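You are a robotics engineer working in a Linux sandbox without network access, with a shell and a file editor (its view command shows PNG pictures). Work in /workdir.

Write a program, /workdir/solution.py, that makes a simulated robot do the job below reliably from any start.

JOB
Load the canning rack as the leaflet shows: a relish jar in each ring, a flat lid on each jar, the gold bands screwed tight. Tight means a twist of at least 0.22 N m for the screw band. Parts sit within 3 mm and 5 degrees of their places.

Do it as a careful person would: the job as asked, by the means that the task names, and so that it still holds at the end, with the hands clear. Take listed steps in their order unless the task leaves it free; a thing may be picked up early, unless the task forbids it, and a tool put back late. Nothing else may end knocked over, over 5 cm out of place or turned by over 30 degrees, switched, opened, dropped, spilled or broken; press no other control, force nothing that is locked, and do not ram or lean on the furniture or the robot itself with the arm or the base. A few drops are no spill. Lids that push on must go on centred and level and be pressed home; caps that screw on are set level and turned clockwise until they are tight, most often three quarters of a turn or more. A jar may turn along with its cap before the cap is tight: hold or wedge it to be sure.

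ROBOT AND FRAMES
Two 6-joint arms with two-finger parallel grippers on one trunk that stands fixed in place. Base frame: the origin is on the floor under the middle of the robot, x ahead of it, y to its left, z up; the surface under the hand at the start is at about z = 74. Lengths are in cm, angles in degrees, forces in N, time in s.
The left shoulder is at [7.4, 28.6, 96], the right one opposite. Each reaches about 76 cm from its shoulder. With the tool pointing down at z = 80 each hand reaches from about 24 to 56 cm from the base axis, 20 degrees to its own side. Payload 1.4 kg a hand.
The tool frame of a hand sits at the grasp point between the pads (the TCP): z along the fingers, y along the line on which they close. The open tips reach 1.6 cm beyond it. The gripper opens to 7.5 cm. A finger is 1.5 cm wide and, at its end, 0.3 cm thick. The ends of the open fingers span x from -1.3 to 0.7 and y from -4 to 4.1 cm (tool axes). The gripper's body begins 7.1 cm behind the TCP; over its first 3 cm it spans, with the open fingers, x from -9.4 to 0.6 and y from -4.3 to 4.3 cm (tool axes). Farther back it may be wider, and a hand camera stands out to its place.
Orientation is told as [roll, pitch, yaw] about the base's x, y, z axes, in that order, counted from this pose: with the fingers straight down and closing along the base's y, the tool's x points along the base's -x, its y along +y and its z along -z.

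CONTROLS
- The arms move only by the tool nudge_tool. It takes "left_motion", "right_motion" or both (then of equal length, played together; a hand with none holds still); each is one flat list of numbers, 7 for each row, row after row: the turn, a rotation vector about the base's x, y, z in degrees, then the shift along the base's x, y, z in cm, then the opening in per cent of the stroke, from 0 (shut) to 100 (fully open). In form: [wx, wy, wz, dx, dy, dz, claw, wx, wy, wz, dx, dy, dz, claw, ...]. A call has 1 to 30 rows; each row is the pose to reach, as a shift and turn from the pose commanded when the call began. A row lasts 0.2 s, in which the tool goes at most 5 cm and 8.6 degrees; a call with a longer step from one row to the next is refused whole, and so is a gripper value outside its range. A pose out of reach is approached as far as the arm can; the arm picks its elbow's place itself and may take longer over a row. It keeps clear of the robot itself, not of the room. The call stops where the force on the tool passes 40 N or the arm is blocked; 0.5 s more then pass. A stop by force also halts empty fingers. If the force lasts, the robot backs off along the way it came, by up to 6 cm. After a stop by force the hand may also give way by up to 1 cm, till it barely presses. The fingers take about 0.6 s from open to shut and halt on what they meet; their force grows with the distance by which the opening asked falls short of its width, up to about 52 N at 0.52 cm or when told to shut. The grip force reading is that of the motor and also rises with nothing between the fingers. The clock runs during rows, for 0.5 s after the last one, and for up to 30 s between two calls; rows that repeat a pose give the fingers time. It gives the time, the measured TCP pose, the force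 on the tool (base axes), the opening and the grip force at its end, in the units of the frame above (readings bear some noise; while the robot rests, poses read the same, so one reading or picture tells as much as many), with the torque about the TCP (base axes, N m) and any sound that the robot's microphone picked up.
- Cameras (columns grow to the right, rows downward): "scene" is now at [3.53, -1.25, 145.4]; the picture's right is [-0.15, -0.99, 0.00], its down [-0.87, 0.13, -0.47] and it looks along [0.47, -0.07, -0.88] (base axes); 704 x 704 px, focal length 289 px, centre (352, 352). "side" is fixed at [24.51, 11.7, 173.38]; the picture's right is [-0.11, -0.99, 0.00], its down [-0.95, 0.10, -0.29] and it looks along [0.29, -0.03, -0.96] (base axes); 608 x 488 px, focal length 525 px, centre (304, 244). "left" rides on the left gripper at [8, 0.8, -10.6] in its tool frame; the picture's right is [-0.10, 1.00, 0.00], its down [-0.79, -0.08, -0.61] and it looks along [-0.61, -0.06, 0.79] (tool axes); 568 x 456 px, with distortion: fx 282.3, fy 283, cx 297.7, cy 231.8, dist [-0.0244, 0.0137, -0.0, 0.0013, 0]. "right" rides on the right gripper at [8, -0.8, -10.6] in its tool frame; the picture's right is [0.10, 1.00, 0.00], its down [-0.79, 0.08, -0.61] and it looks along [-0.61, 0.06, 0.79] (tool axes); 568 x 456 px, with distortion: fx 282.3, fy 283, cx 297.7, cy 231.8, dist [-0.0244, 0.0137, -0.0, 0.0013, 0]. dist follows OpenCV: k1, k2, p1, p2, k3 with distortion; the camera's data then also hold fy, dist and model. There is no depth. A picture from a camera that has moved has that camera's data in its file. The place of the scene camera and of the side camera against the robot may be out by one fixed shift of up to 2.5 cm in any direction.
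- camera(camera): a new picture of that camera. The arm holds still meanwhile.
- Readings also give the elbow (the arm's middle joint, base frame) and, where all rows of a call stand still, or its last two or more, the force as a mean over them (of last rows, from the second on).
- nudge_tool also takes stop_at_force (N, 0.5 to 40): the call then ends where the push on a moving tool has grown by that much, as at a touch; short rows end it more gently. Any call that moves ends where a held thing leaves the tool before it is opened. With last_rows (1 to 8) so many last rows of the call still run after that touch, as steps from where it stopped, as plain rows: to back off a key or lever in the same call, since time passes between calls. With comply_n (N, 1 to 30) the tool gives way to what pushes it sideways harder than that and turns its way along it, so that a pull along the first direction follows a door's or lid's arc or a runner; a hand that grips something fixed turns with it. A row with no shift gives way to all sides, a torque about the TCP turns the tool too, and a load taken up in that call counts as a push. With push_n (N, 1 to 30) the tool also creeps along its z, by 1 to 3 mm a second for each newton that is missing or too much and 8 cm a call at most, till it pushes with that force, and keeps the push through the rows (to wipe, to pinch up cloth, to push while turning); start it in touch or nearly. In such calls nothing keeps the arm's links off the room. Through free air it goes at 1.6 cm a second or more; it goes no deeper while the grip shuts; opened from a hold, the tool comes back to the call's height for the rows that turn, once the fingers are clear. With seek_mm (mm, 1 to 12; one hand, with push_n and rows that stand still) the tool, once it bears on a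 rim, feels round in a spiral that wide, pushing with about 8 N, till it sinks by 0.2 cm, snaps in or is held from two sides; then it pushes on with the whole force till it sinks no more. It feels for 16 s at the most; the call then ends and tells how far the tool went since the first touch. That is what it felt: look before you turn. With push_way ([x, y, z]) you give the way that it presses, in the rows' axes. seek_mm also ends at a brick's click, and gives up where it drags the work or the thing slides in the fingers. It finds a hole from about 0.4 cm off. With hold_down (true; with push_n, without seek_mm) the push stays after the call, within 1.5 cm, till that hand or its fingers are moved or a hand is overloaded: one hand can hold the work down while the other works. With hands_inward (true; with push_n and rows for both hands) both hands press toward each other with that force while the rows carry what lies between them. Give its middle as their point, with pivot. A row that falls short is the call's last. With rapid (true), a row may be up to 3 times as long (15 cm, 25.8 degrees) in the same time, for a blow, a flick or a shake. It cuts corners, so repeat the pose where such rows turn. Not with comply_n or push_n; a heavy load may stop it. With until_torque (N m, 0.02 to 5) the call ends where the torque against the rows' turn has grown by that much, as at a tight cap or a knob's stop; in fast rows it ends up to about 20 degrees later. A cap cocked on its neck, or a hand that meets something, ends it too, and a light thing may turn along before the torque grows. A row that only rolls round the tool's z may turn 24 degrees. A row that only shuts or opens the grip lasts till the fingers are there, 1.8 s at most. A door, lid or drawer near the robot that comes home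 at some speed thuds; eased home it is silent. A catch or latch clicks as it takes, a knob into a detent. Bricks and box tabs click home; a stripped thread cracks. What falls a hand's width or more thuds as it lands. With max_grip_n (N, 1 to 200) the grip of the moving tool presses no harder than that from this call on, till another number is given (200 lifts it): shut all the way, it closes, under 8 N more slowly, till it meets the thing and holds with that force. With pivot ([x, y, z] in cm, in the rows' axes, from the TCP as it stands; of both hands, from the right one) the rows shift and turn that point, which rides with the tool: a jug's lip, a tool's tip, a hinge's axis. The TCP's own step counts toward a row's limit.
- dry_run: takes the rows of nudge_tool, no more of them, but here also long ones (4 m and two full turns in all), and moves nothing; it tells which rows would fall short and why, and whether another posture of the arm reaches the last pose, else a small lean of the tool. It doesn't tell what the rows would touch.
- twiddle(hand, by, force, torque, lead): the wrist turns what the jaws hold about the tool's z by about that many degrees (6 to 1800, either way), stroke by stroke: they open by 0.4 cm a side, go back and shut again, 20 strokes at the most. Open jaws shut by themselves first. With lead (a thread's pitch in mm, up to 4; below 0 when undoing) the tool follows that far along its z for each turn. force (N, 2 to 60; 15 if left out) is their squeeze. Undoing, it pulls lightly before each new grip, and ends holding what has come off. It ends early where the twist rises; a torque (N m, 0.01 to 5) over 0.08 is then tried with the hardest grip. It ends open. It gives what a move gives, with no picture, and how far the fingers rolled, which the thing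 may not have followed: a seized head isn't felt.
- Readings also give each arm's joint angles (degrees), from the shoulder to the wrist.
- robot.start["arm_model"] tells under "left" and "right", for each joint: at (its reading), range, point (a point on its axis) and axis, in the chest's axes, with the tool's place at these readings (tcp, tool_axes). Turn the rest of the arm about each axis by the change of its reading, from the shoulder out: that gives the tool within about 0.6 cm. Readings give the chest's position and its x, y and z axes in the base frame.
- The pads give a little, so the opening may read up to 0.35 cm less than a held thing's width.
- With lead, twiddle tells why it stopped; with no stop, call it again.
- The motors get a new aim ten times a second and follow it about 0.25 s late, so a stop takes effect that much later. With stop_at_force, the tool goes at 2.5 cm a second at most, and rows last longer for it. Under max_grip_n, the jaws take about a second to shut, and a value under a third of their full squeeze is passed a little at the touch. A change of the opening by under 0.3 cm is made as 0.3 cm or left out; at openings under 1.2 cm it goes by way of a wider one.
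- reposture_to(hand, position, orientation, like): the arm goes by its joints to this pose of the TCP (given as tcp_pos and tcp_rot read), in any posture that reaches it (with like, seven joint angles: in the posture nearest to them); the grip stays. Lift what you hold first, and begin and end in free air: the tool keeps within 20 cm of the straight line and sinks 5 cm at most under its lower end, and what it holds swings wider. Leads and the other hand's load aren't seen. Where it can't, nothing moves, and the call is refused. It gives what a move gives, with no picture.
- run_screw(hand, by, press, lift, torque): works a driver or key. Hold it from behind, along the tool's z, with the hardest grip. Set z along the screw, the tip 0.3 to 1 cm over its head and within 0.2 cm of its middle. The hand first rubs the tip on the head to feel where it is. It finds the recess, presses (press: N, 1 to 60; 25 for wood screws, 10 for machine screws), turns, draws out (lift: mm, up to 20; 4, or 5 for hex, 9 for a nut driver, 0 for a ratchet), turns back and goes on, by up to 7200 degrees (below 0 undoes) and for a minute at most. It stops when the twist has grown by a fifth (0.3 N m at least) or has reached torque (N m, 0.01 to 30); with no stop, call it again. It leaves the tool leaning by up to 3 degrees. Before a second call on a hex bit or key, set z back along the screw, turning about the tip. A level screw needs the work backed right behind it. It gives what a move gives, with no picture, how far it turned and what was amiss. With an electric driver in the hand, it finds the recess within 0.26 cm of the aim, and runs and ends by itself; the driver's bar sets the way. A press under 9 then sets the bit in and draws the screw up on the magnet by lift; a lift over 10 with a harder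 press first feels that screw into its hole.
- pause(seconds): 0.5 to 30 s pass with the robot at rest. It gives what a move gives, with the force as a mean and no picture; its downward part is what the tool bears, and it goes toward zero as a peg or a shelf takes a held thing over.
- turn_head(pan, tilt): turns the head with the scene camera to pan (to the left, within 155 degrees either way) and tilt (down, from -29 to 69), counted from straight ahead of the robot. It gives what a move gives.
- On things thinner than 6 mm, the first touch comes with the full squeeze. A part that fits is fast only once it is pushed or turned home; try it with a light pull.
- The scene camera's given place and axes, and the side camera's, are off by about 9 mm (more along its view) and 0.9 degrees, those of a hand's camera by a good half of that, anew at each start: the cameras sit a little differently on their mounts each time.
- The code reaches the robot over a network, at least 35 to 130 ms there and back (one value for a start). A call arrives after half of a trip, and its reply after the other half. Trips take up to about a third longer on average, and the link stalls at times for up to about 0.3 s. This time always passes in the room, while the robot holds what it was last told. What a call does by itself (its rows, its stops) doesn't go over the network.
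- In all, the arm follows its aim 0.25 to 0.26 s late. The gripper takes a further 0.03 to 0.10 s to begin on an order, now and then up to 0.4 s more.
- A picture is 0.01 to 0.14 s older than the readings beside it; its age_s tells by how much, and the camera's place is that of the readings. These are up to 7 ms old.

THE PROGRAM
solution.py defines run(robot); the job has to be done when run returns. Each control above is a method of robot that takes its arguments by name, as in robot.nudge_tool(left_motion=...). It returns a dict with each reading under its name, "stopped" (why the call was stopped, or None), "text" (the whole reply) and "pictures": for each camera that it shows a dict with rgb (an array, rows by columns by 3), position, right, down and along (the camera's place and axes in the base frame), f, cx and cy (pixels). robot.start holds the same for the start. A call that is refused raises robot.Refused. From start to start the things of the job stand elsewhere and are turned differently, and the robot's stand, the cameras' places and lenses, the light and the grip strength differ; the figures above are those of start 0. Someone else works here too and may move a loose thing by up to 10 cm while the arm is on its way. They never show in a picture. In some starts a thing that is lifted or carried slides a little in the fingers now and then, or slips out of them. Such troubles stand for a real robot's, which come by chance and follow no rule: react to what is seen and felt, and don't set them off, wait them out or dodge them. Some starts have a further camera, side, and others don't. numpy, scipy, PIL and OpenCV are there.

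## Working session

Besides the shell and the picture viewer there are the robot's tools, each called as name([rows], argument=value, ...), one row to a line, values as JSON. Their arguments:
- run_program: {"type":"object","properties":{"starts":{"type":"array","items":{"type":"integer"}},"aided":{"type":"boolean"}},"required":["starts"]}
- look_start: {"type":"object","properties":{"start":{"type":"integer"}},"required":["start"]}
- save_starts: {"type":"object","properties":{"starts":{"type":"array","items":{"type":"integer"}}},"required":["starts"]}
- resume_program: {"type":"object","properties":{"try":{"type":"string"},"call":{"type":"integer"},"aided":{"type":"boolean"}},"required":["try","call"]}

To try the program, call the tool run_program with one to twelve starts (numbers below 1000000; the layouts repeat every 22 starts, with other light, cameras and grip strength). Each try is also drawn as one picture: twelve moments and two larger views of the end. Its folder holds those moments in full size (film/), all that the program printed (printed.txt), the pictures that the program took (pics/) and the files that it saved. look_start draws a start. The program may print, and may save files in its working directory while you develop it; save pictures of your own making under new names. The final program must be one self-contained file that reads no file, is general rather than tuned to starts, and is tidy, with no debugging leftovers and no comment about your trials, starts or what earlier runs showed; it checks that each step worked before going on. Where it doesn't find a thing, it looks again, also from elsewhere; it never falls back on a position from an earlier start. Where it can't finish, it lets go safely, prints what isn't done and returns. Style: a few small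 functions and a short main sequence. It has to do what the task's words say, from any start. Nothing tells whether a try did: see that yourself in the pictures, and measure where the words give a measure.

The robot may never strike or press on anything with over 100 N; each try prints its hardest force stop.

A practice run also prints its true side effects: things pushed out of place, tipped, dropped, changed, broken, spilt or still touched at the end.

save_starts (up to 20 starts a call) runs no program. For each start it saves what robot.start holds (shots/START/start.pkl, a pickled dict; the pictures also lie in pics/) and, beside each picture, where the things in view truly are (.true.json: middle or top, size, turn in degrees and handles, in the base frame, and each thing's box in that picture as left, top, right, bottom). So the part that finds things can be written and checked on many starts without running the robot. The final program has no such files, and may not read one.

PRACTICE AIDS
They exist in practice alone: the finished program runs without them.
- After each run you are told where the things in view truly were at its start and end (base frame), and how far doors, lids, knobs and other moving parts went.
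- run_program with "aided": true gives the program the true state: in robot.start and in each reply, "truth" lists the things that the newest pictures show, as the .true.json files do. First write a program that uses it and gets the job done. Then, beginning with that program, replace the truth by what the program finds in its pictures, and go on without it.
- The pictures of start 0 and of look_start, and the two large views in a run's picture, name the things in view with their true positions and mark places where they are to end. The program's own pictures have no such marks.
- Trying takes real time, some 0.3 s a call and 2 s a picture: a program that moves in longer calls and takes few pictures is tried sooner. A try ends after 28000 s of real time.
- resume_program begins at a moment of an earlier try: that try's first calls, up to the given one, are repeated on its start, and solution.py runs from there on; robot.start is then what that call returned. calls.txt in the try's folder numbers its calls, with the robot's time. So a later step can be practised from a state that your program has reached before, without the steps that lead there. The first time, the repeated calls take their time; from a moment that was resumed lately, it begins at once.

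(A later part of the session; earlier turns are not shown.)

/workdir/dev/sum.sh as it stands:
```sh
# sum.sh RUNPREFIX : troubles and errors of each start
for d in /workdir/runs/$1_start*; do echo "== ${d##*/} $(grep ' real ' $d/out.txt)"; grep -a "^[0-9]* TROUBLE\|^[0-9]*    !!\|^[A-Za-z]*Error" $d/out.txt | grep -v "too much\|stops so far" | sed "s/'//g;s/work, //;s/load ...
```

```bash
cd /workdir; cat src/a_core.py src/b_vision.py src/c_rack.py
```

```text
import collections
import copy
import functools
import itertools

import cv2
import numpy as np
from scipy.ndimage import distance_transform_edt, map_coordinates
from scipy.optimize import least_squares
from scipy.spatial import cKDTree
from scipy.spatial.transform import Rotation, Slerp

TABLE = 74.0
PLATE, PEG = TABLE + 0.8, TABLE + 2.2
DOT_PITCH = 1.4
JAR_WEIGHT = 2.5
TIGHT = 0.4
RING = np.array([4.78, 4.78, 0])
KINDS = ("jar", "lid", "band")
SIZE = {"rack": (11, 0), "jar": (2.95, 7.8), "lid": (2.55, 0.3), "band": (2.9, 1.4)}
CELLS = np.moveaxis(np.mgrid[0:110, -75:90, TABLE:TABLE + 1][..., 0], 0, -1)
LEDGE = np.array([17.5, 86.2])
PARK = np.array([25.0, 34, 101])
STIFFNESS = np.array([80, 80, 80, 10, 10, 10])
FRICTION = np.array([0.12, 0.32, 0.1, 0.2, 0.2, 0.22])
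LIMITS = np.array([155, 78, 76, 110])
UP = np.array([0.0, 0.0, 1.0])
DOWN = np.diag([-1.0, 1.0, -1.0])
SIDE = {"left": 1, "right": -1}
MOUNT = {"left": ([8.0, 0.79, -10.68], [-28.46, -31.38, 91.76]),
         "right": ([8.0, -0.79, -10.68], [-30.58, -27.72, 81.09])}
APEX = np.array([0.55, 3.9, 1.55])
ERROR_SCALE = np.array([1.5, 2.5, 2.5, 2.5, 2.5, 2.5, 3, 3, 3, 0.8, 0.8, 0.6, 0.6, 0.6, 0.6, 0.6, 0.6])


def rot(vector):
    return Rotation.from_rotvec(vector, degrees=True).as_matrix()


def rotvec(matrix):
    return Rotation.from_matrix(matrix).as_rotvec(degrees=True)


def spin(angle):
    return rot(np.multiply.outer(angle, UP))


def aim(heading, pitch):
    """Tool axes with the jaws closing level and the fingers leaning by pitch toward heading."""
    return spin(heading) @ rot([0, -pitch, 0]) @ DOWN


def heading_of(axes):
    return np.degrees(np.arctan2(-axes[0, 1], axes[1, 1]))


def wrap(angle, period=360):
    return (angle + period / 2) % period - period / 2


def span(a, b):
    """Level distance."""
    return np.linalg.norm((a - b)[..., :2], axis=-1)


def forward(side, joints, error=np.zeros(17)):
    """Tool poses for rows of joint angles; error holds joint offsets, sag, base lean and base shift."""
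    a = np.atleast_2d(joints)
    lean = np.radians(np.cumsum(a[:, 1:4], axis=1) - [0, 13.76, 0])
    levers = np.cumsum((np.sin(lean) * [0.46, 0.44, 0.42])[:, ::-1], axis=1)[:, ::-1]
    a = a + error[:6] + np.pad((levers - [0.7, 0.5, 0.1]) * error[6:9], ((0, 0), (1, 2)))
    axes = rot([error[9], error[10], 0])
    point = np.array([6, 30 * side, 96]) + error[11:14]
    x, y, z = np.eye(3)
    links = ((z, 0, [2, 0, 0]), (y, 0, [0, 0, 26.4]), (y, 90, [24.5, 0, 6]), (y, 90, [0, 0, -7.4]),
             (x, 0, [0, 0, 0]), (z, 0, [-4.4, 0, -16.63]))
    for angle, (axis, zero, link) in zip(a.T, links):
        axes = axes @ rot(np.outer(angle - zero, axis))
        point = point + axes @ link
    return point, axes @ DOWN


def inverse(side, point, axes):
    """Joint angles for tool poses, and how far (cm) the arm is from being fully stretched."""
    wrist = point + axes @ [-4.4, 0, -16.63] - [6, 30 * side, 96]
    swing = np.degrees(np.arctan2(wrist[..., 1], wrist[..., 0]))
    lean, tip, roll = Rotation.from_matrix(spin(-swing) @ axes @ DOWN).as_euler("YXZ").T
    x = np.hypot(wrist[..., 0], wrist[..., 1]) - 2 + 7.4 * np.sin(lean)
    z = wrist[..., 2] + 7.4 * np.cos(lean)
    bend = np.arccos(np.clip((x * x + z * z - 26.4 ** 2 - 25.224 ** 2) / (2 * 26.4 * 25.224), -1, 1))
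    shoulder = np.degrees(np.arctan2(x, z) - np.arctan2(25.224 * np.sin(bend), 26.4 + 25.224 * np.cos(bend)))
    elbow = np.degrees(bend) + 13.76
    joints = [swing, shoulder, elbow, np.degrees(lean) + 180 - shoulder - elbow, np.degrees(tip), np.degrees(roll)]
    return np.stack(joints, axis=-1), 51.624 - np.hypot(x, z)


class View:
    """A picture and the pose of its camera."""

    def __init__(self, picture):
        self.rgb = picture["rgb"].astype(np.float32)
        self.point = np.array(picture["position"], float)
        self.axes = Rotation.from_matrix(np.array([picture[k] for k in ("right", "down", "along")]).T).as_matrix()
        self.lens = np.array([[picture["f"], 0, picture["cx"]], [0, picture.get("fy", picture["f"]), picture["cy"]],
                              [0, 0, 1.0]])
        self.dist = np.array(picture.get("dist", np.zeros(5)), float)

    def logs(self):
        return np.log(cv2.GaussianBlur(self.rgb, (0, 0), 0.7) + 8).transpose(2, 0, 1)

    def marks(self):
        return colour_marks(self.logs)

    def edges(self):
        return edge_marks(self.logs)

    def project(self, points):
        local = (points - self.point) @ self.axes
        xy = local[..., :2] / np.maximum(local[..., 2:], np.linalg.norm(local, axis=-1, keepdims=True) / 8)
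        r2 = np.minimum((xy ** 2).sum(-1, keepdims=True), 4)
        k1, k2, _, p2, _ = self.dist
        xy = xy * (1 + k1 * r2 + k2 * r2 ** 2 + 2 * p2 * xy[..., :1]) + r2 * [p2, 0]
        return xy * np.diag(self.lens)[:2] + self.lens[:2, 2]

    def shows(self, points):
        pixels = self.project(points)
        return ((pixels > 0) & (pixels < self.rgb.shape[1::-1])).all(-1)

    def rays(self, pixels):
        xy = cv2.undistortPoints(np.reshape(pixels, (-1, 1, 2)).astype(float), self.lens, self.dist)[:, 0]
        return np.c_[xy, np.ones(len(xy))] @ self.axes.T

    def on_level(self, pixels, z):
        rays = self.rays(pixels)
        return self.point + rays * (z - self.point[2]) / np.minimum(rays[:, 2:], -1e-3)

    def sample(self, image, points):
        return lookup(image, self.project(points))


def lookup(image, pixels):
    """Image values at rows of pixels; NaN outside the picture."""
    uv = np.clip(pixels, -9, 9999).astype(np.float32).reshape(-1, pixels.shape[-2], 2)
    values = cv2.remap(image, uv[..., 0], uv[..., 1], cv2.INTER_LINEAR, borderValue=(np.nan,) * 4)
    return values.reshape(pixels.shape[:-1] + image.shape[2:])


def circle(count):
    angle = np.linspace(0, 2 * np.pi, count, endpoint=False)
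    return np.c_[np.cos(angle), np.sin(angle), np.zeros(count)]


# ---------------------------------------------------------------- finding the parts

# Stretches of each outline: where, radius, height, and whether the kind's colour lies inside (1) or outside (-1).
OUTLINES = {
    "jar": [("far", 2.16, 6.6, 1), ("sides", 2.61, (1.5, 5), 1), ("near", 2.6, 0.75, 0.4), ("far", 2.48, 7.8, 0),
            ("near", 2.16, 6.62, 0), ("near", 2.25, 7.77, 0), ("sides", 2.95, (0.5, 5.5), 0), ("near", 2.92, 0.2, 0)],
    "body": [("sides", 2.6, (0.8, 5.5), 1), ("near", 2.57, 0.77, 0.4), ("sides", 2.94, (0.5, 3), 0),
             ("sides", 2.95, (3, 5.6), 0), ("near", 2.2, 6.6, 0), ("near", 2.96, 5.64, 0), ("near", 2.92, 0.12, 0)],
    "lid": [("far", 2.56, 0.3, 1), ("near", 2.56, 0.2, 1), ("far", 2.09, 0.33, 0), ("far", 1.95, 0.14, 0)],
    "band": [("far", 2.83, 1.38, 1), ("near", 2.93, 0, 1), ("near", 2.1, 1.38, -1), ("far", 2.07, 1.38, 0),
             ("near", 2.88, 1.35, 0), ("sides", 2.08, 1.38, 0)],
    "closed": [("sides", 2.6, (0.8, 5.5), 1), ("near", 2.57, 0.77, 0.4), ("sides", 2.94, (0.5, 3), 0),
               ("sides", 2.95, (3, 5.6), 0), ("near", 2.96, 5.64, 0), ("near", 2.92, 0.12, 0), ("near", 2.9, 6.7, 0),
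               ("near", 2.84, 8.08, 0), ("sides", 2.88, (6.8, 8), 0)],
    "rack": [("far", 10.95, 0, 1), ("near", 10.95, 0, 1)]}
COLOUR = {"jar": 0, "body": 0, "closed": 0, "band": 1, "lid": 2, "rack": 2}
LEAST = {"jar": 0.38, "band": 0.33, "lid": 0.55, "rack": 0.42}
SHOWN = {"jar": 0.3, "band": 0.62, "lid": 0.5}
SHARP = {"jar": 0.25, "body": 0.25, "closed": 0.25, "band": 0.35, "lid": 0.35}


def colour_marks(logs):
    """Per pixel, how much it looks like relish, like gold and like bare metal or paper."""
    red, green, blue = logs
    bright = np.percentile(red, 90)
    lit = (red > bright - 0.7) & (red < 5.54)
    tint = green - 0.61 * red - 0.39 * blue
    tint -= np.median(tint[lit])
    warmth = red - blue - min(np.percentile((red - blue)[lit], 3), 0.25)
    gold = np.clip(tint / 0.22, 0, 1) * np.clip((red - green - 0.12) / 0.12, 0, 1)
    relish = np.clip(abs(tint) / 0.15, 0, 1) * np.clip(1 - 2 * gold * (warmth > 1), 0, 1)
    shine = cv2.morphologyEx(blue, cv2.MORPH_CLOSE, np.ones((5, 5))) - bright
    pale = np.clip((0.36 - warmth) / 0.2, 0, 1) * np.clip((shine + 0.9) / 0.35, 0, 1)
    return np.dstack([relish, gold, pale]).astype(np.float32)


def edge_marks(logs):
    """Per pixel, how much an edge stands out from its surroundings, with twice the angle of its normal."""
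    tones = np.dstack([logs[1], 1.5 * (logs[0] - logs[2])])
    slopes = (cv2.Sobel(tones, -1, 1, 0) + 1j * cv2.Sobel(tones, -1, 0, 1)) / 8
    size = np.linalg.norm(slopes, axis=2) + 1e-6
    edges = (slopes ** 2).sum(2) / size / (0.4 * size + cv2.GaussianBlur(size, (0, 0), 2.5) + 0.012)
    return np.dstack([edges.real, edges.imag]).astype(np.float32)


def astride(view, stretch, centres, reach):
    """Pixels just inside and just outside one stretch of an outline, stood at each centre."""
    part, radius, height, _ = stretch
    step, toward = np.linspace(-1, 1, 20), view.point - centres
    tangent = np.arccos(np.minimum(radius / span(view.point, centres), 0.9))[:, None]
    angle = {"near": 1.4 * step, "far": np.pi + 1.55 * step, "sides": tangent * np.sign(step)}[part]
    angle = np.arctan2(toward[:, 1:2], toward[:, :1]) + angle
    outward = np.stack([np.cos(angle), np.sin(angle), 0 * angle], axis=-1)
    points = centres[:, None] + outward * radius + UP * np.interp(abs(step), [0, 1], np.broadcast_to(height, 2))[:, None]
    normal = np.cross(UP if part == "sides" else np.cross(UP, outward), points - view.point)
    normal *= np.sign((normal * outward).sum(-1, keepdims=True)) / np.linalg.norm(normal, axis=-1, keepdims=True)
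    return view.project(points - reach * normal), view.project(points + reach * normal)


def presence(view, kind, centres):
    """How fully the colour of a kind fills its outline and stops there."""
    colour, total = np.ascontiguousarray(view.marks[..., COLOUR[kind]]), 0
    for stretch in OUTLINES[kind]:
        if stretch[3]:
            inner, outer = astride(view, stretch, centres, np.sign(stretch[3]) * (0.9 if kind == "rack" else 0.45))
            fill = lookup(colour, inner) - (1.7 if COLOUR[kind] == 2 else 1) * lookup(colour, outer)
            total += abs(stretch[3]) * np.nan_to_num(fill).mean(1)
    return total / sum(abs(stretch[3]) for stretch in OUTLINES[kind])


def match(view, kind, centres, blur=0):
    """How well the edges of the picture run along the outline of a kind."""
    edges, total = cv2.GaussianBlur(view.edges, (0, 0), blur) if blur else view.edges, 0
    for stretch in OUTLINES[kind]:
        inner, outer = astride(view, stretch, centres, 0.01)
        normal = (outer - inner) @ [1, 1j]
        total += np.nan_to_num((lookup(edges, inner / 2 + outer / 2) @ [1, -1j] * (normal / abs(normal)) ** 2).real).mean(1)
    return total / len(OUTLINES[kind])


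def grid(centre, radius, step, axes=np.eye(3)):
    offsets = np.mgrid[-radius:radius + 1e-6:step, -radius:radius + 1e-6:step, 0:1].reshape(3, -1).T
    return centre + offsets[np.linalg.norm(offsets, axis=1) < radius + 1e-6] @ axes


def likeness(view, kind, centres):
    """A forgiving score for a kind standing at each centre."""
    return match(view, kind, centres, 1.3) + 0.5 * presence(view, kind, centres)


def polish(view, kind, best, guess, spread):
    """Climbs from best to where the outline matches most sharply, without straying far from guess."""
    ray = (best - view.point) / np.linalg.norm(best - view.point)
    across = np.cross(ray, UP) / np.linalg.norm(ray[:2])
    steps = np.mgrid[-2:3, -2:3, -2:3].reshape(3, -1).T @ [3 * ray, across, np.cross(ray, across)]
    for step, blur in ((0.08, 1), (0.05, 0.7), (0.03, 0), (0.02, 0)):
        centres = best + steps * step
        scores = match(view, kind, centres, blur) - 0.01 * (((centres - guess) / spread) ** 2).sum(1)
        weights = np.exp((scores - scores.max()) / 0.005)
        best = weights @ centres / weights.sum()
    return best, scores.max()


def fit(view, kind, guess, radius, doubt=0.3):
    """The foot of a part within radius of guess, whose height is in doubt by so much, and how clearly it shows."""
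    centres, found = grid(guess, radius, 0.15), []
    scores = likeness(view, kind, centres)
    for _ in range(4):
        best = centres[np.argmax(scores)]
        scores[span(centres, best) < 0.35] = -1
        found.append(polish(view, kind, best, guess, [radius, radius, doubt]))
    return max(found, key=lambda pair: pair[1])


def uncovered(view, mouth):
    """Whether the relish shows in the mouth of a jar."""
    return np.nanmean(view.sample(view.marks, grid(mouth, 1.7, 0.2))[:, 0]) > 0.25


def blank(view, foot, radius, height):
    """Takes the pixels of an upright cylinder out of the view's marks."""
    outline = view.project(foot + np.vstack([circle(16) * radius + UP * z for z in (0, height)]))
    for marks in (view.marks, view.edges):
        cv2.fillConvexPoly(marks, cv2.convexHull(outline.astype(np.int32)), (0, 0, 0))


def spot(view, kind, centres, count):
    """Up to count places where a kind shows, clearest first; each is blanked once it is found."""
    found, centres, judge = [], centres[view.shows(centres)], likeness if kind == "lid" else presence
    while len(found) < count and len(centres):
        scores = np.concatenate([judge(view, kind, some) for some in np.array_split(centres, len(centres) // 4000 + 1)])
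        if scores.max() < LEAST[kind]:
            break
        best = centres[np.argmax(scores)]
        found.append(best if kind == "rack" else fit(view, kind, best, 0.8, 0.03)[0])
        blank(view, best, SIZE[kind][0], min(SIZE[kind][1], 6))
        centres = centres[(scores > LEAST[kind] / 2) & (span(centres, best) > 4.5)]
    return found


def read_table(view, centre):
    """Cells of the table that show wood, paper, and paper that stands up; the rack at centre tells what white is."""
    red, _, blue = np.log(cv2.GaussianBlur(view.rgb, (0, 0), 1) + 8).transpose(2, 0, 1)
    warmth = view.sample(red - blue, CELLS) - np.percentile(view.sample(red - blue, grid(centre, 9, 0.5)), 30)
    away = span(CELLS, centre)
    brown = warmth > 0.78 * np.nanpercentile(warmth[abs(away - 15) < 2], 70)
    white = (warmth < 0.23) & (view.sample(red, CELLS) > np.percentile(red, 90) - 0.8)
    white &= (away > 13) & (CELLS[..., 0] > LEDGE[0] + 4)
    wood, paper, standing = np.zeros((3, *away.shape), np.uint8)
    for mask in (brown, white):
        solid = cv2.morphologyEx(mask.astype(np.uint8), cv2.MORPH_OPEN, np.ones((3, 3)))
        for contour in cv2.findContours(solid, cv2.RETR_EXTERNAL, cv2.CHAIN_APPROX_NONE)[0]:
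            if cv2.contourArea(contour) > 300:
                upright = mask is white and CELLS[contour[:, 0, 1], 0, 0].max() > 85
                cv2.fillPoly(standing if upright else paper if mask is white else wood, [contour], 1)
                if upright:
                    cv2.fillConvexPoly(standing, cv2.convexHull(contour), 1)
    return wood > 0, paper + standing > 0, standing > 0


# ---------------------------------------------------------------- the rack and the fingers as landmarks

def largest_blob(mask):
    _, labels, stats, _ = cv2.connectedComponentsWithStats(mask.astype(np.uint8))
    return np.nonzero(labels == 1 + np.argmax(stats[1:, 4]))


def finger_apexes(red):
    """Pixels of the two open fingertips, dark against a bright background."""
    red = cv2.GaussianBlur(red, (0, 0), 0.7)
    apexes = []
    for left, lean in ((170, 0.35), (320, -0.45)):
        area = red[150:300, left:left + 120]
        level = 0.65 * np.percentile(area[-30:], 20) + 0.35 * np.median(area[:50])
        v, u = largest_blob(cv2.morphologyEx((area < level).astype(np.uint8), cv2.MORPH_OPEN, np.ones((3, 3))))
        top = np.argmin(v - lean * u)
        u, v = u[top] + left, v[top] + 150
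        zoom = cv2.resize(red[v - 8:v + 9, u - 8:u + 9], None, fx=8, fy=8, interpolation=cv2.INTER_CUBIC)
        b, a = largest_blob(zoom < np.percentile(zoom, [8, 60]).mean())
        end = b - lean * a < (b - lean * a).min() + 16
        apexes.append([u - 8.5 + (a[end].mean() + 0.5) / 8, v - 8.5 + (b[end].mean() + 0.5) / 8])
    return np.array(apexes)


def dark_dots(view):
    grey = cv2.GaussianBlur(view.rgb.mean(2), (0, 0), 0.6)
    paper = cv2.morphologyEx(grey, cv2.MORPH_CLOSE, cv2.getStructuringElement(cv2.MORPH_ELLIPSE, (17, 17)))
    _, _, stats, centres = cv2.connectedComponentsWithStats((grey < 0.55 * paper).astype(np.uint8))
    width, height, area = stats[:, 2:].T
    round_ = (area > 0.45 * width * height) & (np.maximum(width, height) < 2.8 * np.minimum(width, height))
    return centres[(area >= 4) & (area < 260) & round_]


def index_dots(flat):
    """Whole lattice indices of the plate's dots, grown outward from a regular patch."""
    gaps, near = cKDTree(flat).query(flat, 5)
    pitch = np.median(gaps[:, 1:3])
    steps = (flat[near[:, 1:]] - flat[:, None]) @ [1, 1j]
    regular = abs(abs(steps) / pitch - 1) < 0.15
    turn = np.angle((steps[regular] ** 4).sum()) / 4
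    seeds = flat[regular.all(1)]
    if not len(seeds) or not 0.7 < pitch / DOT_PITCH < 1.4:
        return None
    seed = seeds[np.argmin(np.linalg.norm(seeds - seeds.mean(0), axis=1))]
    index = (flat - seed) @ spin(np.degrees(turn))[:2, :2] / pitch
    for radius, slack in ((2.3, 0.25), (3.5, 0.25), (5, 0.2), (7, 0.2), (10, 0.15), (20, 0.13), (20, 0.13)):
        whole = np.round(index)
        keep = (np.linalg.norm(index - whole, axis=1) < slack) & (np.linalg.norm(whole, axis=1) < radius)
        warp = cv2.findHomography(flat[keep], whole[keep])[0] if keep.sum() > 5 else None
        if warp is None:
            return None
        index = cv2.perspectiveTransform(flat[None], warp)[0]
    return whole, keep, seed, np.degrees(turn)


def fit_camera(view, points, pixels):
    point, axes = view.point, view.axes

    def misses(change):
        view.point, view.axes = point + change[:3], rot(change[3:]) @ axes
        return (view.project(points) - pixels).ravel()

    return np.median(abs(misses(least_squares(misses, np.zeros(6), loss="soft_l1", f_scale=0.5).x)))


def sight_rack(view, centre, yaw):
    """The camera's pose in the frame of the rack, from the dots and the rim of its plate, or None."""
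    pixels = dark_dots(view)
    flat = view.on_level(pixels, PLATE)[:, :2]
    near = np.linalg.norm(flat - centre[:2], axis=1) < 16
    lattice = index_dots(flat[near]) if near.sum() > 25 else None
    if lattice is None or lattice[1].sum() < 25:
        return None
    whole, keep, seed, turn = lattice
    frame = spin(yaw + wrap(turn - yaw, 90))
    dots = np.c_[whole[keep] * DOT_PITCH, np.zeros(keep.sum())] @ spin(turn).T @ frame
    local = copy.copy(view)
    local.point, local.axes = (view.point - [*seed, PLATE]) @ frame, frame.T @ view.axes
    fit_camera(local, dots, pixels[near][keep])
    red, blue = view.rgb[..., 0], view.rgb[..., 2]
    warmth = np.where(red > 60, (red - blue) / (red + blue + 20), np.nan)
    middles = (np.mgrid[-7:8, -7:8, 0:1].reshape(3, -1).T + np.round(dots.mean(0) / DOT_PITCH)) * DOT_PITCH
    inner, outer = (local.sample(warmth, middles[:, None] + circle(90) * radius) for radius in (10.5, 11.3))
    stray = (np.linalg.norm(dots - middles[:, None], axis=2) > 11).sum(1)
    foreseen = span(middles, local.point + local.axes @ view.axes.T @ (centre - view.point)) < 0.7
    middle = middles[np.argmax(np.nansum(np.clip(outer - inner, -0.2, 0.2), axis=1) - 0.2 * stray + 1.5 * foreseen)]
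    local.point = local.point - middle
    inside = np.linalg.norm(dots - middle, axis=1) < 10
    if inside.sum() < 20 or fit_camera(local, (dots - middle)[inside], pixels[near][keep][inside]) > 0.6:
        return None
    return local.point, local.axes


def handle_marks(view, centre, yaw):
    """How clearly a picture shows the bars of the handles toward yaw and opposite it, grey against the wood."""
    warmth = np.log(view.rgb[..., 0] + 8) - np.log(view.rgb[..., 2] + 8)
    bars = centre + np.array([[(x, y, 4.3) for y in np.linspace(-2, 2, 12)] for x in (11.25, -11.25)]) @ spin(yaw).T
    across = np.cross(spin(yaw)[:, 1], bars - view.point)
    across /= np.linalg.norm(across, axis=-1, keepdims=True)
    bar, *sides = (view.sample(warmth, bars + across * shift) for shift in (0, 0.45, -0.45))
    return np.nansum(np.clip(np.minimum(*sides) - bar, 0, 1))
```

```bash
cd /workdir; cat dev/dbg.py | head -150; ls runs/042_start44 | head -30; sh dev/sum.sh 042 170 | grep -A40 start44 | head -60
```

```text
import pickle, traceback, sys, time
np.set_printoptions(precision=2,suppress=True,linewidth=200)
_f=open('out.txt','w');LOG=[];TRUTH=[];CLOCK=[0,0];KNOWN={};STATE={}
NAMES={'jar':'relish jar','lid':'flat lid','band':'screw band','rack':'canning rack'}
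def log(*a): _print(f'{CLOCK[1]}',*a,file=_f,flush=True)
_print=print
class Spy:
    def __init__(s,robot): s.r=robot;s.start=robot.start;s.Refused=robot.Refused
    def __getattr__(s,n):
        def call(**k):
            r=getattr(s.r,n)(**k);CLOCK[1]+=1
            if 'time_s' in r: CLOCK[0]=r['time_s']
            if 'truth' in r and r['truth']: TRUTH[:]=r['truth']
            extra=[l for l in r['text'].split('\n') if l and not l.startswith(('left_','right_','time_s','chest','head','stops so far')) and 'joints allow' not in l and not('leant on' in l and STATE.update(leant=STATE.get('leant',0)+1)or STATE.get('leant',0)>4 and 'leant on' in l)]
            if n=='nudge_tool' and (r['stopped'] or extra): log('   !!',r['stopped'],*extra)
            return r
        return call
def keep(view,tag,**kw):
    d={k:v for k,v in view.__dict__.items() if k not in('marks','rgb','logs','edges')};d['rgb']=cv2.imencode('.png',view.rgb.astype(np.uint8))[1].tobytes()
    view.index=len(LOG);LOG.append(dict(tag=tag,view=d,truth=list(TRUTH),call=CLOCK[1],fits=[],**kw))
def dump():
    if sys.exc_info()[0]: traceback.print_exc(file=_f)
    pickle.dump(LOG,open('log.pkl','wb'));pickle.dump(STATE.get('lags'),open('lags.pkl','wb'))
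def true_of(kind,p,T=None):
    T=[t for t in (TRUTH if T is None else T) if t['name']==NAMES[kind]]
    if not T: return None
    t=dict(min(T,key=lambda t:np.linalg.norm(np.array(t['centre'])-UP*SIZE[kind][1]/2-p)));t['foot']=np.array(t['centre'])-UP*({'jar':3.9,'lid':.15,'band':.7,'rack':1.8}[kind]);return t
def ps(p): return f'{p.arm.name[0]}{"N" if p.grip is NECK else ""} p{p.pitch} h{p.heading:.0f} c{p.cost:.1f}' if p else None
def stack(ring):
    b=STATE['bench'];r=true_of('rack',UP);o=''
    if not r: return 'no rack'
    y=b.yaw+wrap(r['yaw']-b.yaw,90);c=r['foot']+spin(y+90*ring)@RING;base=c
    for k in KINDS:
        t=true_of(k,c+UP*SEAT[k])
        if t and span(t['foot'],c)<4: o+=f" {k} {t['foot']-base*[1,1,0]-UP*(PLATE+SEAT[k])} y{t['yaw']:.0f} t{t['tilt']}";base=t['foot'] if k=='jar' else base
    return o+f" rack {r['foot'][:2]} {r['yaw']:.0f}"
def hook(name,before=None,after=None,cls=None):
    f=getattr(cls,name) if cls else globals()[name]
    def g(*a,**k):
        if before: before(*a,**k)
        r=f(*a,**k)
        if after: after(r,*a,**k)
        return r
    setattr(cls,name,g) if cls else globals().__setitem__(name,g)
def caller2(): return [f.name for f in traceback.extract_stack() if f.name not in('g','caller2','_fit','<genexpr>','refit')][-1]
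def caller():
    return '/'.join([f.name for f in traceback.extract_stack() if f.name not in('g','caller','<lambda>','look','look_down','run','<listcomp>','<module>','load_next')][-1:])
hook('look',after=lambda v,a:keep(v,caller(),arm=a.name,load=a.load and a.load[:2],rack=STATE.get('bench') and (STATE['bench'].centre,STATE['bench'].yaw,list(STATE['bench'].held))),cls=Arm)
hook('look',after=lambda v,a:keep(v,'scene'),cls=Head)
def _fit(r,view,kind,guess,radius,doubt=.3):
    if hasattr(view,'index'): LOG[view.index]['fits'].append((kind,guess,radius,doubt,*r))
    if (doubt!=.03 or radius!=.8):
        t=true_of(kind.replace('body','jar').replace('closed','jar'),r[0]);caller2()!='find_load' and log(f'   fit#{view.index} {kind} moved {r[0]-guess} s{r[1]:.2f}',(f"err {r[0]-t['foot']} t{t['tilt']}" if t else ''))
hook('fit',after=_fit)
def _sight(r,b,v):
    t=true_of('rack',UP);'bench' in STATE and log(f'   sight#{v.index}',bool(r),(f"err {b.centre-t['foot']} {wrap(b.yaw-t['yaw'],180):.1f}" if t else ''))
hook('sight',after=_sight,cls=Bench)
def _note(r,v,b,c):
    o='';STATE['notes']=STATE.get('notes',0)+1
    if STATE['notes']>MAX_NOTES: raise SystemError('too many looks')
    for k in KINDS:
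        for f in r[k]:
            t=true_of(k,f);o+=f' {k[0]}({f[0]:.0f},{f[1]:.0f})'+(f"{span(f,t['foot']):.1f}" if t else '?')
    log(f' note#{v.index}',o,[len(b.loose[k]) for k in KINDS])
hook('note_parts',after=_note)
hook('calibrate',after=lambda r,arms,c:log('cal',r[0],round(r[1]),r[2],*[a.mount for a in arms]))
def _prep(b,h,arms):
    STATE.update(bench=b,head=h,arms=arms);t=true_of('rack',UP);log('bench',b.centre,round(b.yaw),'head',h.error,t and (t['foot'],t['yaw']))
hook('prepare',after=_prep)
hook('next_move',after=lambda r,arms,b,k,s:log('NEXT',k,b.loose[k][r[0]],ps(r[1]),'ring',r[2]))
hook('plan_for',after=lambda r,*a:log(' plan',ps(r[0]),'->',ps(r[1])))
hook('shut',after=lambda r,a,g:log(f'   shut w{a.width} trim{a.trim[:3]}'))
hook('bring_over',after=lambda r,a,b,ring,ax:(STATE.update(ring=ring),log('   over: held',a.load[1],'target-ring',r-b.ring(ring))))
hook('lower',after=lambda r,a,f,g:a.load[0]=='jar' and log('   low',stack(STATE['ring'])))
for n in('seat_jar','seat_lid','seat_band'): hook(n,after=lambda r,a,b,ring,p:log(' SEATED',stack(ring)))
hook('swing',after=lambda r,a,f,g,p,s,e,**k:s>e and (log(f'   step {s-e:.0f} w{rotvec(a.pose[1]@a.goal[1].T)[2]:.1f} tw{a.twist}') if g is TURN else log(f'   swing {s-e:.0f} miss {a.pose[0]-a.goal[0]} tw{a.twist}',stack(STATE['ring']))))
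hook('tighten',before=lambda b,ring,h,t:(STATE.update(ring=ring),log('TIGHTEN',ring,ps(h),ps(t))),after=lambda r,b,ring,h,t:log(' TIGHT',stack(ring)))
hook('face_band',after=lambda r,b,p,f:log('   faced',r-f))
hook('face_jar',after=lambda r,b,p,f:log('   faced',r-f))
hook('twist_band',after=lambda r,p,f:log('   stroke',r if r is None else round(r,2),p.arm.width,stack(STATE['ring'])))
hook('feel_round',after=lambda x,a,r,p:log(f'   felt lag{lag(a):.2f} r{r} p{p:.1f}',stack(STATE['ring'])))
hook('uncovered',after=lambda r,v,m:log('   relish',np.nanmean(v.sample(v.marks,grid(m,1.7,.2))[:,0]).round(2)))
hook('way_to_slide',after=lambda r,arms,route:log('SLIDE',ps(r[0]),r[1],route[0].centre,round(route[0].yaw),'->',r[2][-1].centre,round(r[2][-1].yaw)))
hook('start_band',after=lambda r,a,f:log(f'   started lag{lag(a):.2f}',stack(STATE['ring'])))
hook('line_up',before=lambda a,f,g:log(f'   line_up lag{lag(a):.2f}'),after=lambda r,a,f,g:log('   lined',stack(STATE['ring'])))
def _rg(top): return int(np.argmin([span(top,STATE['bench'].ring(i)) for i in range(4)]))
hook('shift_jar',before=lambda arms,b,t,s:log('CENTRE',_rg(t),s,stack(_rg(t))),after=lambda r,arms,b,t,s:log('  centred',stack(_rg(t))))
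hook('view_rack',after=lambda v,a,b:log('  rings',b.held,*[np.array([likeness(v,k,grid(b.ring(i)+UP*SEAT[k],.8,.2)).max() for k in KINDS]) for i in range(4)]))
hook('read_ring',after=lambda r,a,b,ring:log('READ',ring,r,stack(ring)))
hook('recover',after=lambda r,h,a,b:log('RECOVERED',b.held))
hook('free_spot',after=lambda r,*a:log(' SETDOWN',*r))
def _follow(r,a,path,**k):
    m=a.pose[0]-a.goal[0];STATE.setdefault('lags',[]).append((a.name,a.load and a.load[0],a.goal[0],m,a.trim.copy(),k,a.reply[a.name+'_wrist_force']))
    if np.linalg.norm(m)>1.5: log('   lag',m,a.load and a.load[0],k)
hook('follow',after=_follow,cls=Arm)
def _back(*a):
    if not sys.exc_info()[0]: return log('SAID',*a)
    log('TROUBLE',sys.exc_info()[1],'@',[f.name for f in traceback.extract_tb(sys.exc_info()[2]) if f.name!='g'][1:]);STATE['n']=STATE.get('n',0)+1
    if STATE['n']>MAX_TROUBLE: raise SystemError('too much trouble') from None
print=_back
MAX_TROUBLE=7;MAX_NOTES=50;SAVED={}
def _save(*a):
    h,arms,b=STATE['head'],STATE['arms'],STATE['bench']
    SAVED[CLOCK[1]]=pickle.dumps((h.error,[{k:v for k,v in a.__dict__.items() if k not in('robot','reply','sightings','load')} for a in arms],b.__dict__));pickle.dump(SAVED,open('states.pkl','wb'));log('STEP',b.held)
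hook('load_next',before=_save);hook('centre_jars',before=_save);hook('tighten_next',before=_save)
_run=run
def run(robot):
    t0=time.time()
    try:
        robot=Spy(robot);_run(robot)
    except SystemError as e: log('GAVEUP',e)
    except Exception: traceback.print_exc(file=_f)
    finally:
        try:
            if 'head' in STATE:
                STATE['head'].look()
                for i in range(4): log('END',i,STATE['bench'].held[i],stack(i))
        finally: log('real',round(time.time()-t0));dump()
calls.txt
film
film.png
lags.pkl
log.pkl
out.txt
pics
printed.txt
solution.py
states.pkl
== 042_start44 855 real 3089
88    !! stopped in row 8 (left hand): the held thing left the tool; the commanded pose is now the measured one stopped in row 8 (left hand): the held thing left the tool
88 TROUBLE the left arm stopped: stopped in row 8 (left hand): the held thing left the tool; the commanded pose is now the measured one @ [set_down, travel, follow, send]
226 TROUBLE the rack is not where it should be @ [seat_band, bring_over]
294 TROUBLE the rack is not where it should be @ [seat_band, bring_over]
362 TROUBLE the lid does not lie on its jar @ [recover, mend_ring, centre_lid]
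415 TROUBLE the rack is not where it should be @ [seat_band, bring_over]
662 TROUBLE the band does not go over the neck of its jar @ [seat_band, start_band]
754 TROUBLE the band does not go over the neck of its jar @ [seat_band, start_band]
854 TROUBLE the band does not go over the neck of its jar @ [seat_band, start_band]
== 042_start50 359 real 1175
232    !! None heard: thud, thud
239 TROUBLE the lid is not where it was @ [find_again]
288 TROUBLE no loose lid is to be seen @ [recover, survey]
337 TROUBLE no loose lid is to be seen @ [recover, survey]
== 042_start56 655 real 2382
34 TROUBLE the jar is not where it was @ [find_again]
199 TROUBLE no hand can get at a lid @ [next_move]
== 042_start58 527 real 1810
85 TROUBLE the jar is not where it was @ [find_again]
228 TROUBLE the rack is not where it should be @ [seat_lid, bring_over]
418 TROUBLE the jar has no lid @ [seat_band, bring_over]
471 TROUBLE no loose lid is to be seen @ [recover, survey]
515 TROUBLE no loose lid is to be seen @ [recover, survey]
== 042_start59 786 real 2800
180 TROUBLE the lid is not where it was @ [find_again]
== 042_start63 337 real 1110
133 TROUBLE something holds the right hand back @ [seat_lid, centre_lid, approach, settle]
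137    !! None right hand out of reach, approached as far as the arm can: row 1 (row 1: the arm cant take that pose from this posture; short by 2.1 cm and 0.0 degrees)
205    !! None heard: thud, thud
211 TROUBLE the lid is not where it was @ [find_again]
261 TROUBLE no loose lid is to be seen @ [recover, survey]
311 TROUBLE no loose lid is to be seen @ [recover, survey]
== 042_start64 722 real 2634
== 042_start65 732 real 3056
377 TROUBLE the band does not go over the neck of its jar @ [seat_band, start_band]
```

```bash
cd /workdir; awk '$1>=60 && $1<=100' runs/042_start44/out.txt | cut -c1-190 | head -40; echo ....; awk '$1>=205 && $1<=300' runs/042_start44/out.txt | cut -c1-190 | head -70
```

```text
61    low  jar [ 0.15 -0.15  3.6 ] y115 t0 rack [57.5  0.4] -138
64  SEATED  jar [ 0.05 -0.15  0.  ] y115 t0 rack [57.5  0.4] -138
64 STEP [1, 0, 0, 1]
64 NEXT jar [66.48 24.93 74.  ] l p45 h-5 c1.2 ring 2
67  note#19  j(67,25)1.1 [2, 4, 4]
67  plan l p45 h-4 c1.2 -> l p45 h-36 c5.1
69    fit#20 jar moved [-0.05  0.05 -0.05] s0.56 err [ 0.79 -0.61 -0.04] t0
72    shut w5.82 trim[ 0.09 -0.04  0.14]
75    sight#21 True err [ 0.53 -0.92  0.15] -1.6
75    over: held [3.14 0.01 4.04] target-ring [0. 0. 0.]
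76    low  jar [ 0.05 -0.05  3.8 ] y51 t0 rack [57.5  0.4] -138
79  SEATED  jar [-0.05 -0.05  0.  ] y51 t0 rack [57.5  0.4] -138
79 STEP [1, 0, 1, 1]
79 NEXT jar [77.41 12.16 74.  ] lN p68 h-14 c7.3 ring 1
82  note#22  j(78,12)1.2 [1, 4, 4]
82  plan lN p68 h-14 c7.5 -> None
84    fit#23 jar moved [ 0.02 -0.25  0.08] s0.40 err [ 0.72 -1.16  0.07] t0
86    shut w5.07 trim[0. 0. 0.]
87  SETDOWN [57. 18. 74.] -13.240519915187205
88    !! stopped in row 8 (left hand): the held thing left the tool; the commanded pose is now the measured one stopped in row 8 (left hand): the held thing left the tool; the commanded pose
88 TROUBLE the left arm stopped: stopped in row 8 (left hand): the held thing left the tool; the commanded pose is now the measured one @ ['work', 'load_next', 'set_down', 'travel', 'follow'
90    lag [ 0.73 -0.17  1.76] jar {}
95    sight#24 True err [ 0.41 -0.61 -0.03] -1.3
95   rings [1, 0, 1, 1] [0.49 0.27 0.23] [ 0.09 -0.15  0.03] [0.63 0.29 0.25] [0.39 0.24 0.17]
97  note#25  j(71,15)1.1 l(31,-6)1.6 l(37,-12)1.4 l(31,-18)1.4 l(25,-13)1.5 b(34,-27)1.3 b(43,-33)1.1 b(49,-18)1.1 b(56,-31)1.0 [1, 4, 4]
97 RECOVERED [1, 0, 1, 1]
97 STEP [1, 0, 1, 1]
97 NEXT jar [70.63 15.1  74.  ] l p45 h-13 c2.3 ring 1
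100  note#26  j(71,15)1.3 [1, 4, 4]
100  plan l p45 h-13 c2.4 -> l p45 h-33 c5.5
....
205    sight#53 True err [ 0.53 -0.28 -0.07] -1.2
205    fit#53 jar moved [ 0.19 -0.08  0.  ] s0.50 err [ 0.58 -0.24 -0.07] t0
205    over: held [0.38 0.01 1.38] target-ring [ 0.19 -0.08  7.65]
205    line_up lag-0.16
207    fit#54 lid moved [-0.02 -0.03  0.02] s0.77 err [ 0.55 -0.19 -0.08] t0
207    fit#54 body moved [ 0.01  0.02 -0.07] s0.53 err [ 0.58 -0.22 -0.14] t0
209    fit#55 lid moved [-0.05 -0.04  0.04] s0.78 err [ 0.54 -0.17 -0.14] t0
209    fit#55 body moved [-0.02  0.   -0.06] s0.53 err [ 0.57 -0.22 -0.13] t0
209    lined  jar [ 0.19 -0.    0.  ] y168 t0 lid [ 0.1 -0.1  0.7] y-9 t0 rack [46.9  3.4] -154
212    fit#56 body moved [-0.04 -0.15 -0.05] s0.53 err [ 0.53 -0.37 -0.18] t0
212    fit#56 lid moved [0.08 0.01 0.01] s0.79 err [ 0.51 -0.35 -0.17] t0
212    relish 0.02
212  SEATED  jar [ 0.19 -0.    0.  ] y168 t0 lid [ 0.1  0.  -0. ] y-9 t0 rack [46.9  3.4] -154
212 STEP [2, 2, 2, 2]
212 NEXT band [ 42.87 -33.48  74.  ] r p35 h-5 c0.8 ring 3
216  note#57  b(41,-34)0.9 b(47,-19)1.0 b(54,-32)1.1 [0, 0, 4]
216  plan r p35 h4 c0.9 -> r p35 h73 c6.3
218    fit#58 band moved [-0.02 -0.07 -0.17] s0.92 err [-0.81 -0.42 -0.18] t0
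223    shut w5.72 trim[ 0.37 -0.   -0.1 ]
226    sight#59 True err [ 3.13  7.11 -0.13] -1.2
226 TROUBLE the rack is not where it should be @ ['work', 'load_next', 'seat_band', 'bring_over']
229  SETDOWN [51. -6. 74.] 28.072486935852957
230    lag [1.44 3.73 5.63] band {'speed': 10, 'rest': 2}
231    lag [1.86 4.04 6.14] band {'speed': 3, 'rest': 2}
233    lag [1.12 1.08 0.77] None {'speed': 6, 'rest': 3}
236    sight#60 True err [ 0.27 -0.63 -0.06] -0.9
236   rings [2, 2, 2, 2] [0.54 0.83 0.39] [0.52 0.65 0.4 ] [0.57 0.37 0.29] [0.41 0.65 0.26]
238 READ 3 (2, None)  jar [ 0.21 -0.1   0.  ] y-153 t0 lid [0.5 0.1 0.1] y-76 t6 rack [47.5  3.5] -154
241    fit#62 body moved [ 0.31 -0.05  0.19] s0.33 err [ 0.33 -0.68  0.13] t0
241    fit#62 lid moved [2.31 0.56 0.01] s0.54 err [ 1.84 -0.17 -0.15] t6
247    shut w4.97 trim[ 0.09 -0.03  0.01]
250    fit#63 body moved [ 0.3  -0.03  0.05] s0.25 err [ 0.43 -0.67 -0.01] t0
250    fit#63 lid moved [ 0.62 -1.43  0.01] s0.51 err [ 0.65 -1.56 -0.15] t5
256    shut w5.38 trim[ 0.09  0.04 -0.03]
259    fit#64 body moved [0.29 0.03 0.2 ] s0.30 err [ 0.31 -0.71  0.13] t0
259    fit#64 lid moved [ 1.59 -0.13 -0.01] s0.57 err [ 1.52 -0.46 -0.17] t4
267    shut w5.07 trim[ 0.1  -0.06  0.05]
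270    fit#65 body moved [0.54 0.05 0.1 ] s0.47 err [ 0.76 -0.88  0.04] t0
270    fit#65 lid moved [-0.15 -0.75 -0.  ] s0.52 err [ 0.71 -1.03 -0.06] t6
276    shut w5.07 trim[0.08 0.02 0.06]
279    fit#66 body moved [-0.43 -0.1  -0.02] s0.51 err [ 0.43 -0.68  0.02] t0
279    fit#66 lid moved [ 0.1  -0.04 -0.04] s0.66 err [ 0.43 -0.71 -0.02] t0
279    relish 0.04
281  note#67  b(34,-27)1.3 b(61,-7)1.0 b(49,-18)1.0 b(56,-31)1.0 [0, 0, 4]
281 RECOVERED [2, 2, 2, 2]
281 STEP [2, 2, 2, 2]
281 NEXT band [ 48.97 -18.4   74.  ] r p40 h15 c1.0 ring 3
284  note#68  b(48,-19)0.7 b(55,-32)0.8 b(60,-7)1.3 [0, 0, 4]
284  plan r p40 h15 c1.0 -> r p40 h77 c6.0
286    fit#69 band moved [ 0.05 -0.14 -0.15] s0.86 err [-0.25 -0.72 -0.15] t0
291    shut w5.72 trim[ 0.36  0.14 -0.13]
294    sight#70 True err [ 5.36  5.56 -0.47] -0.2
294 TROUBLE the rack is not where it should be @ ['work', 'load_next', 'seat_band', 'bring_over']
297  SETDOWN [ 54. -12.  74.] 20.556045219583467
```

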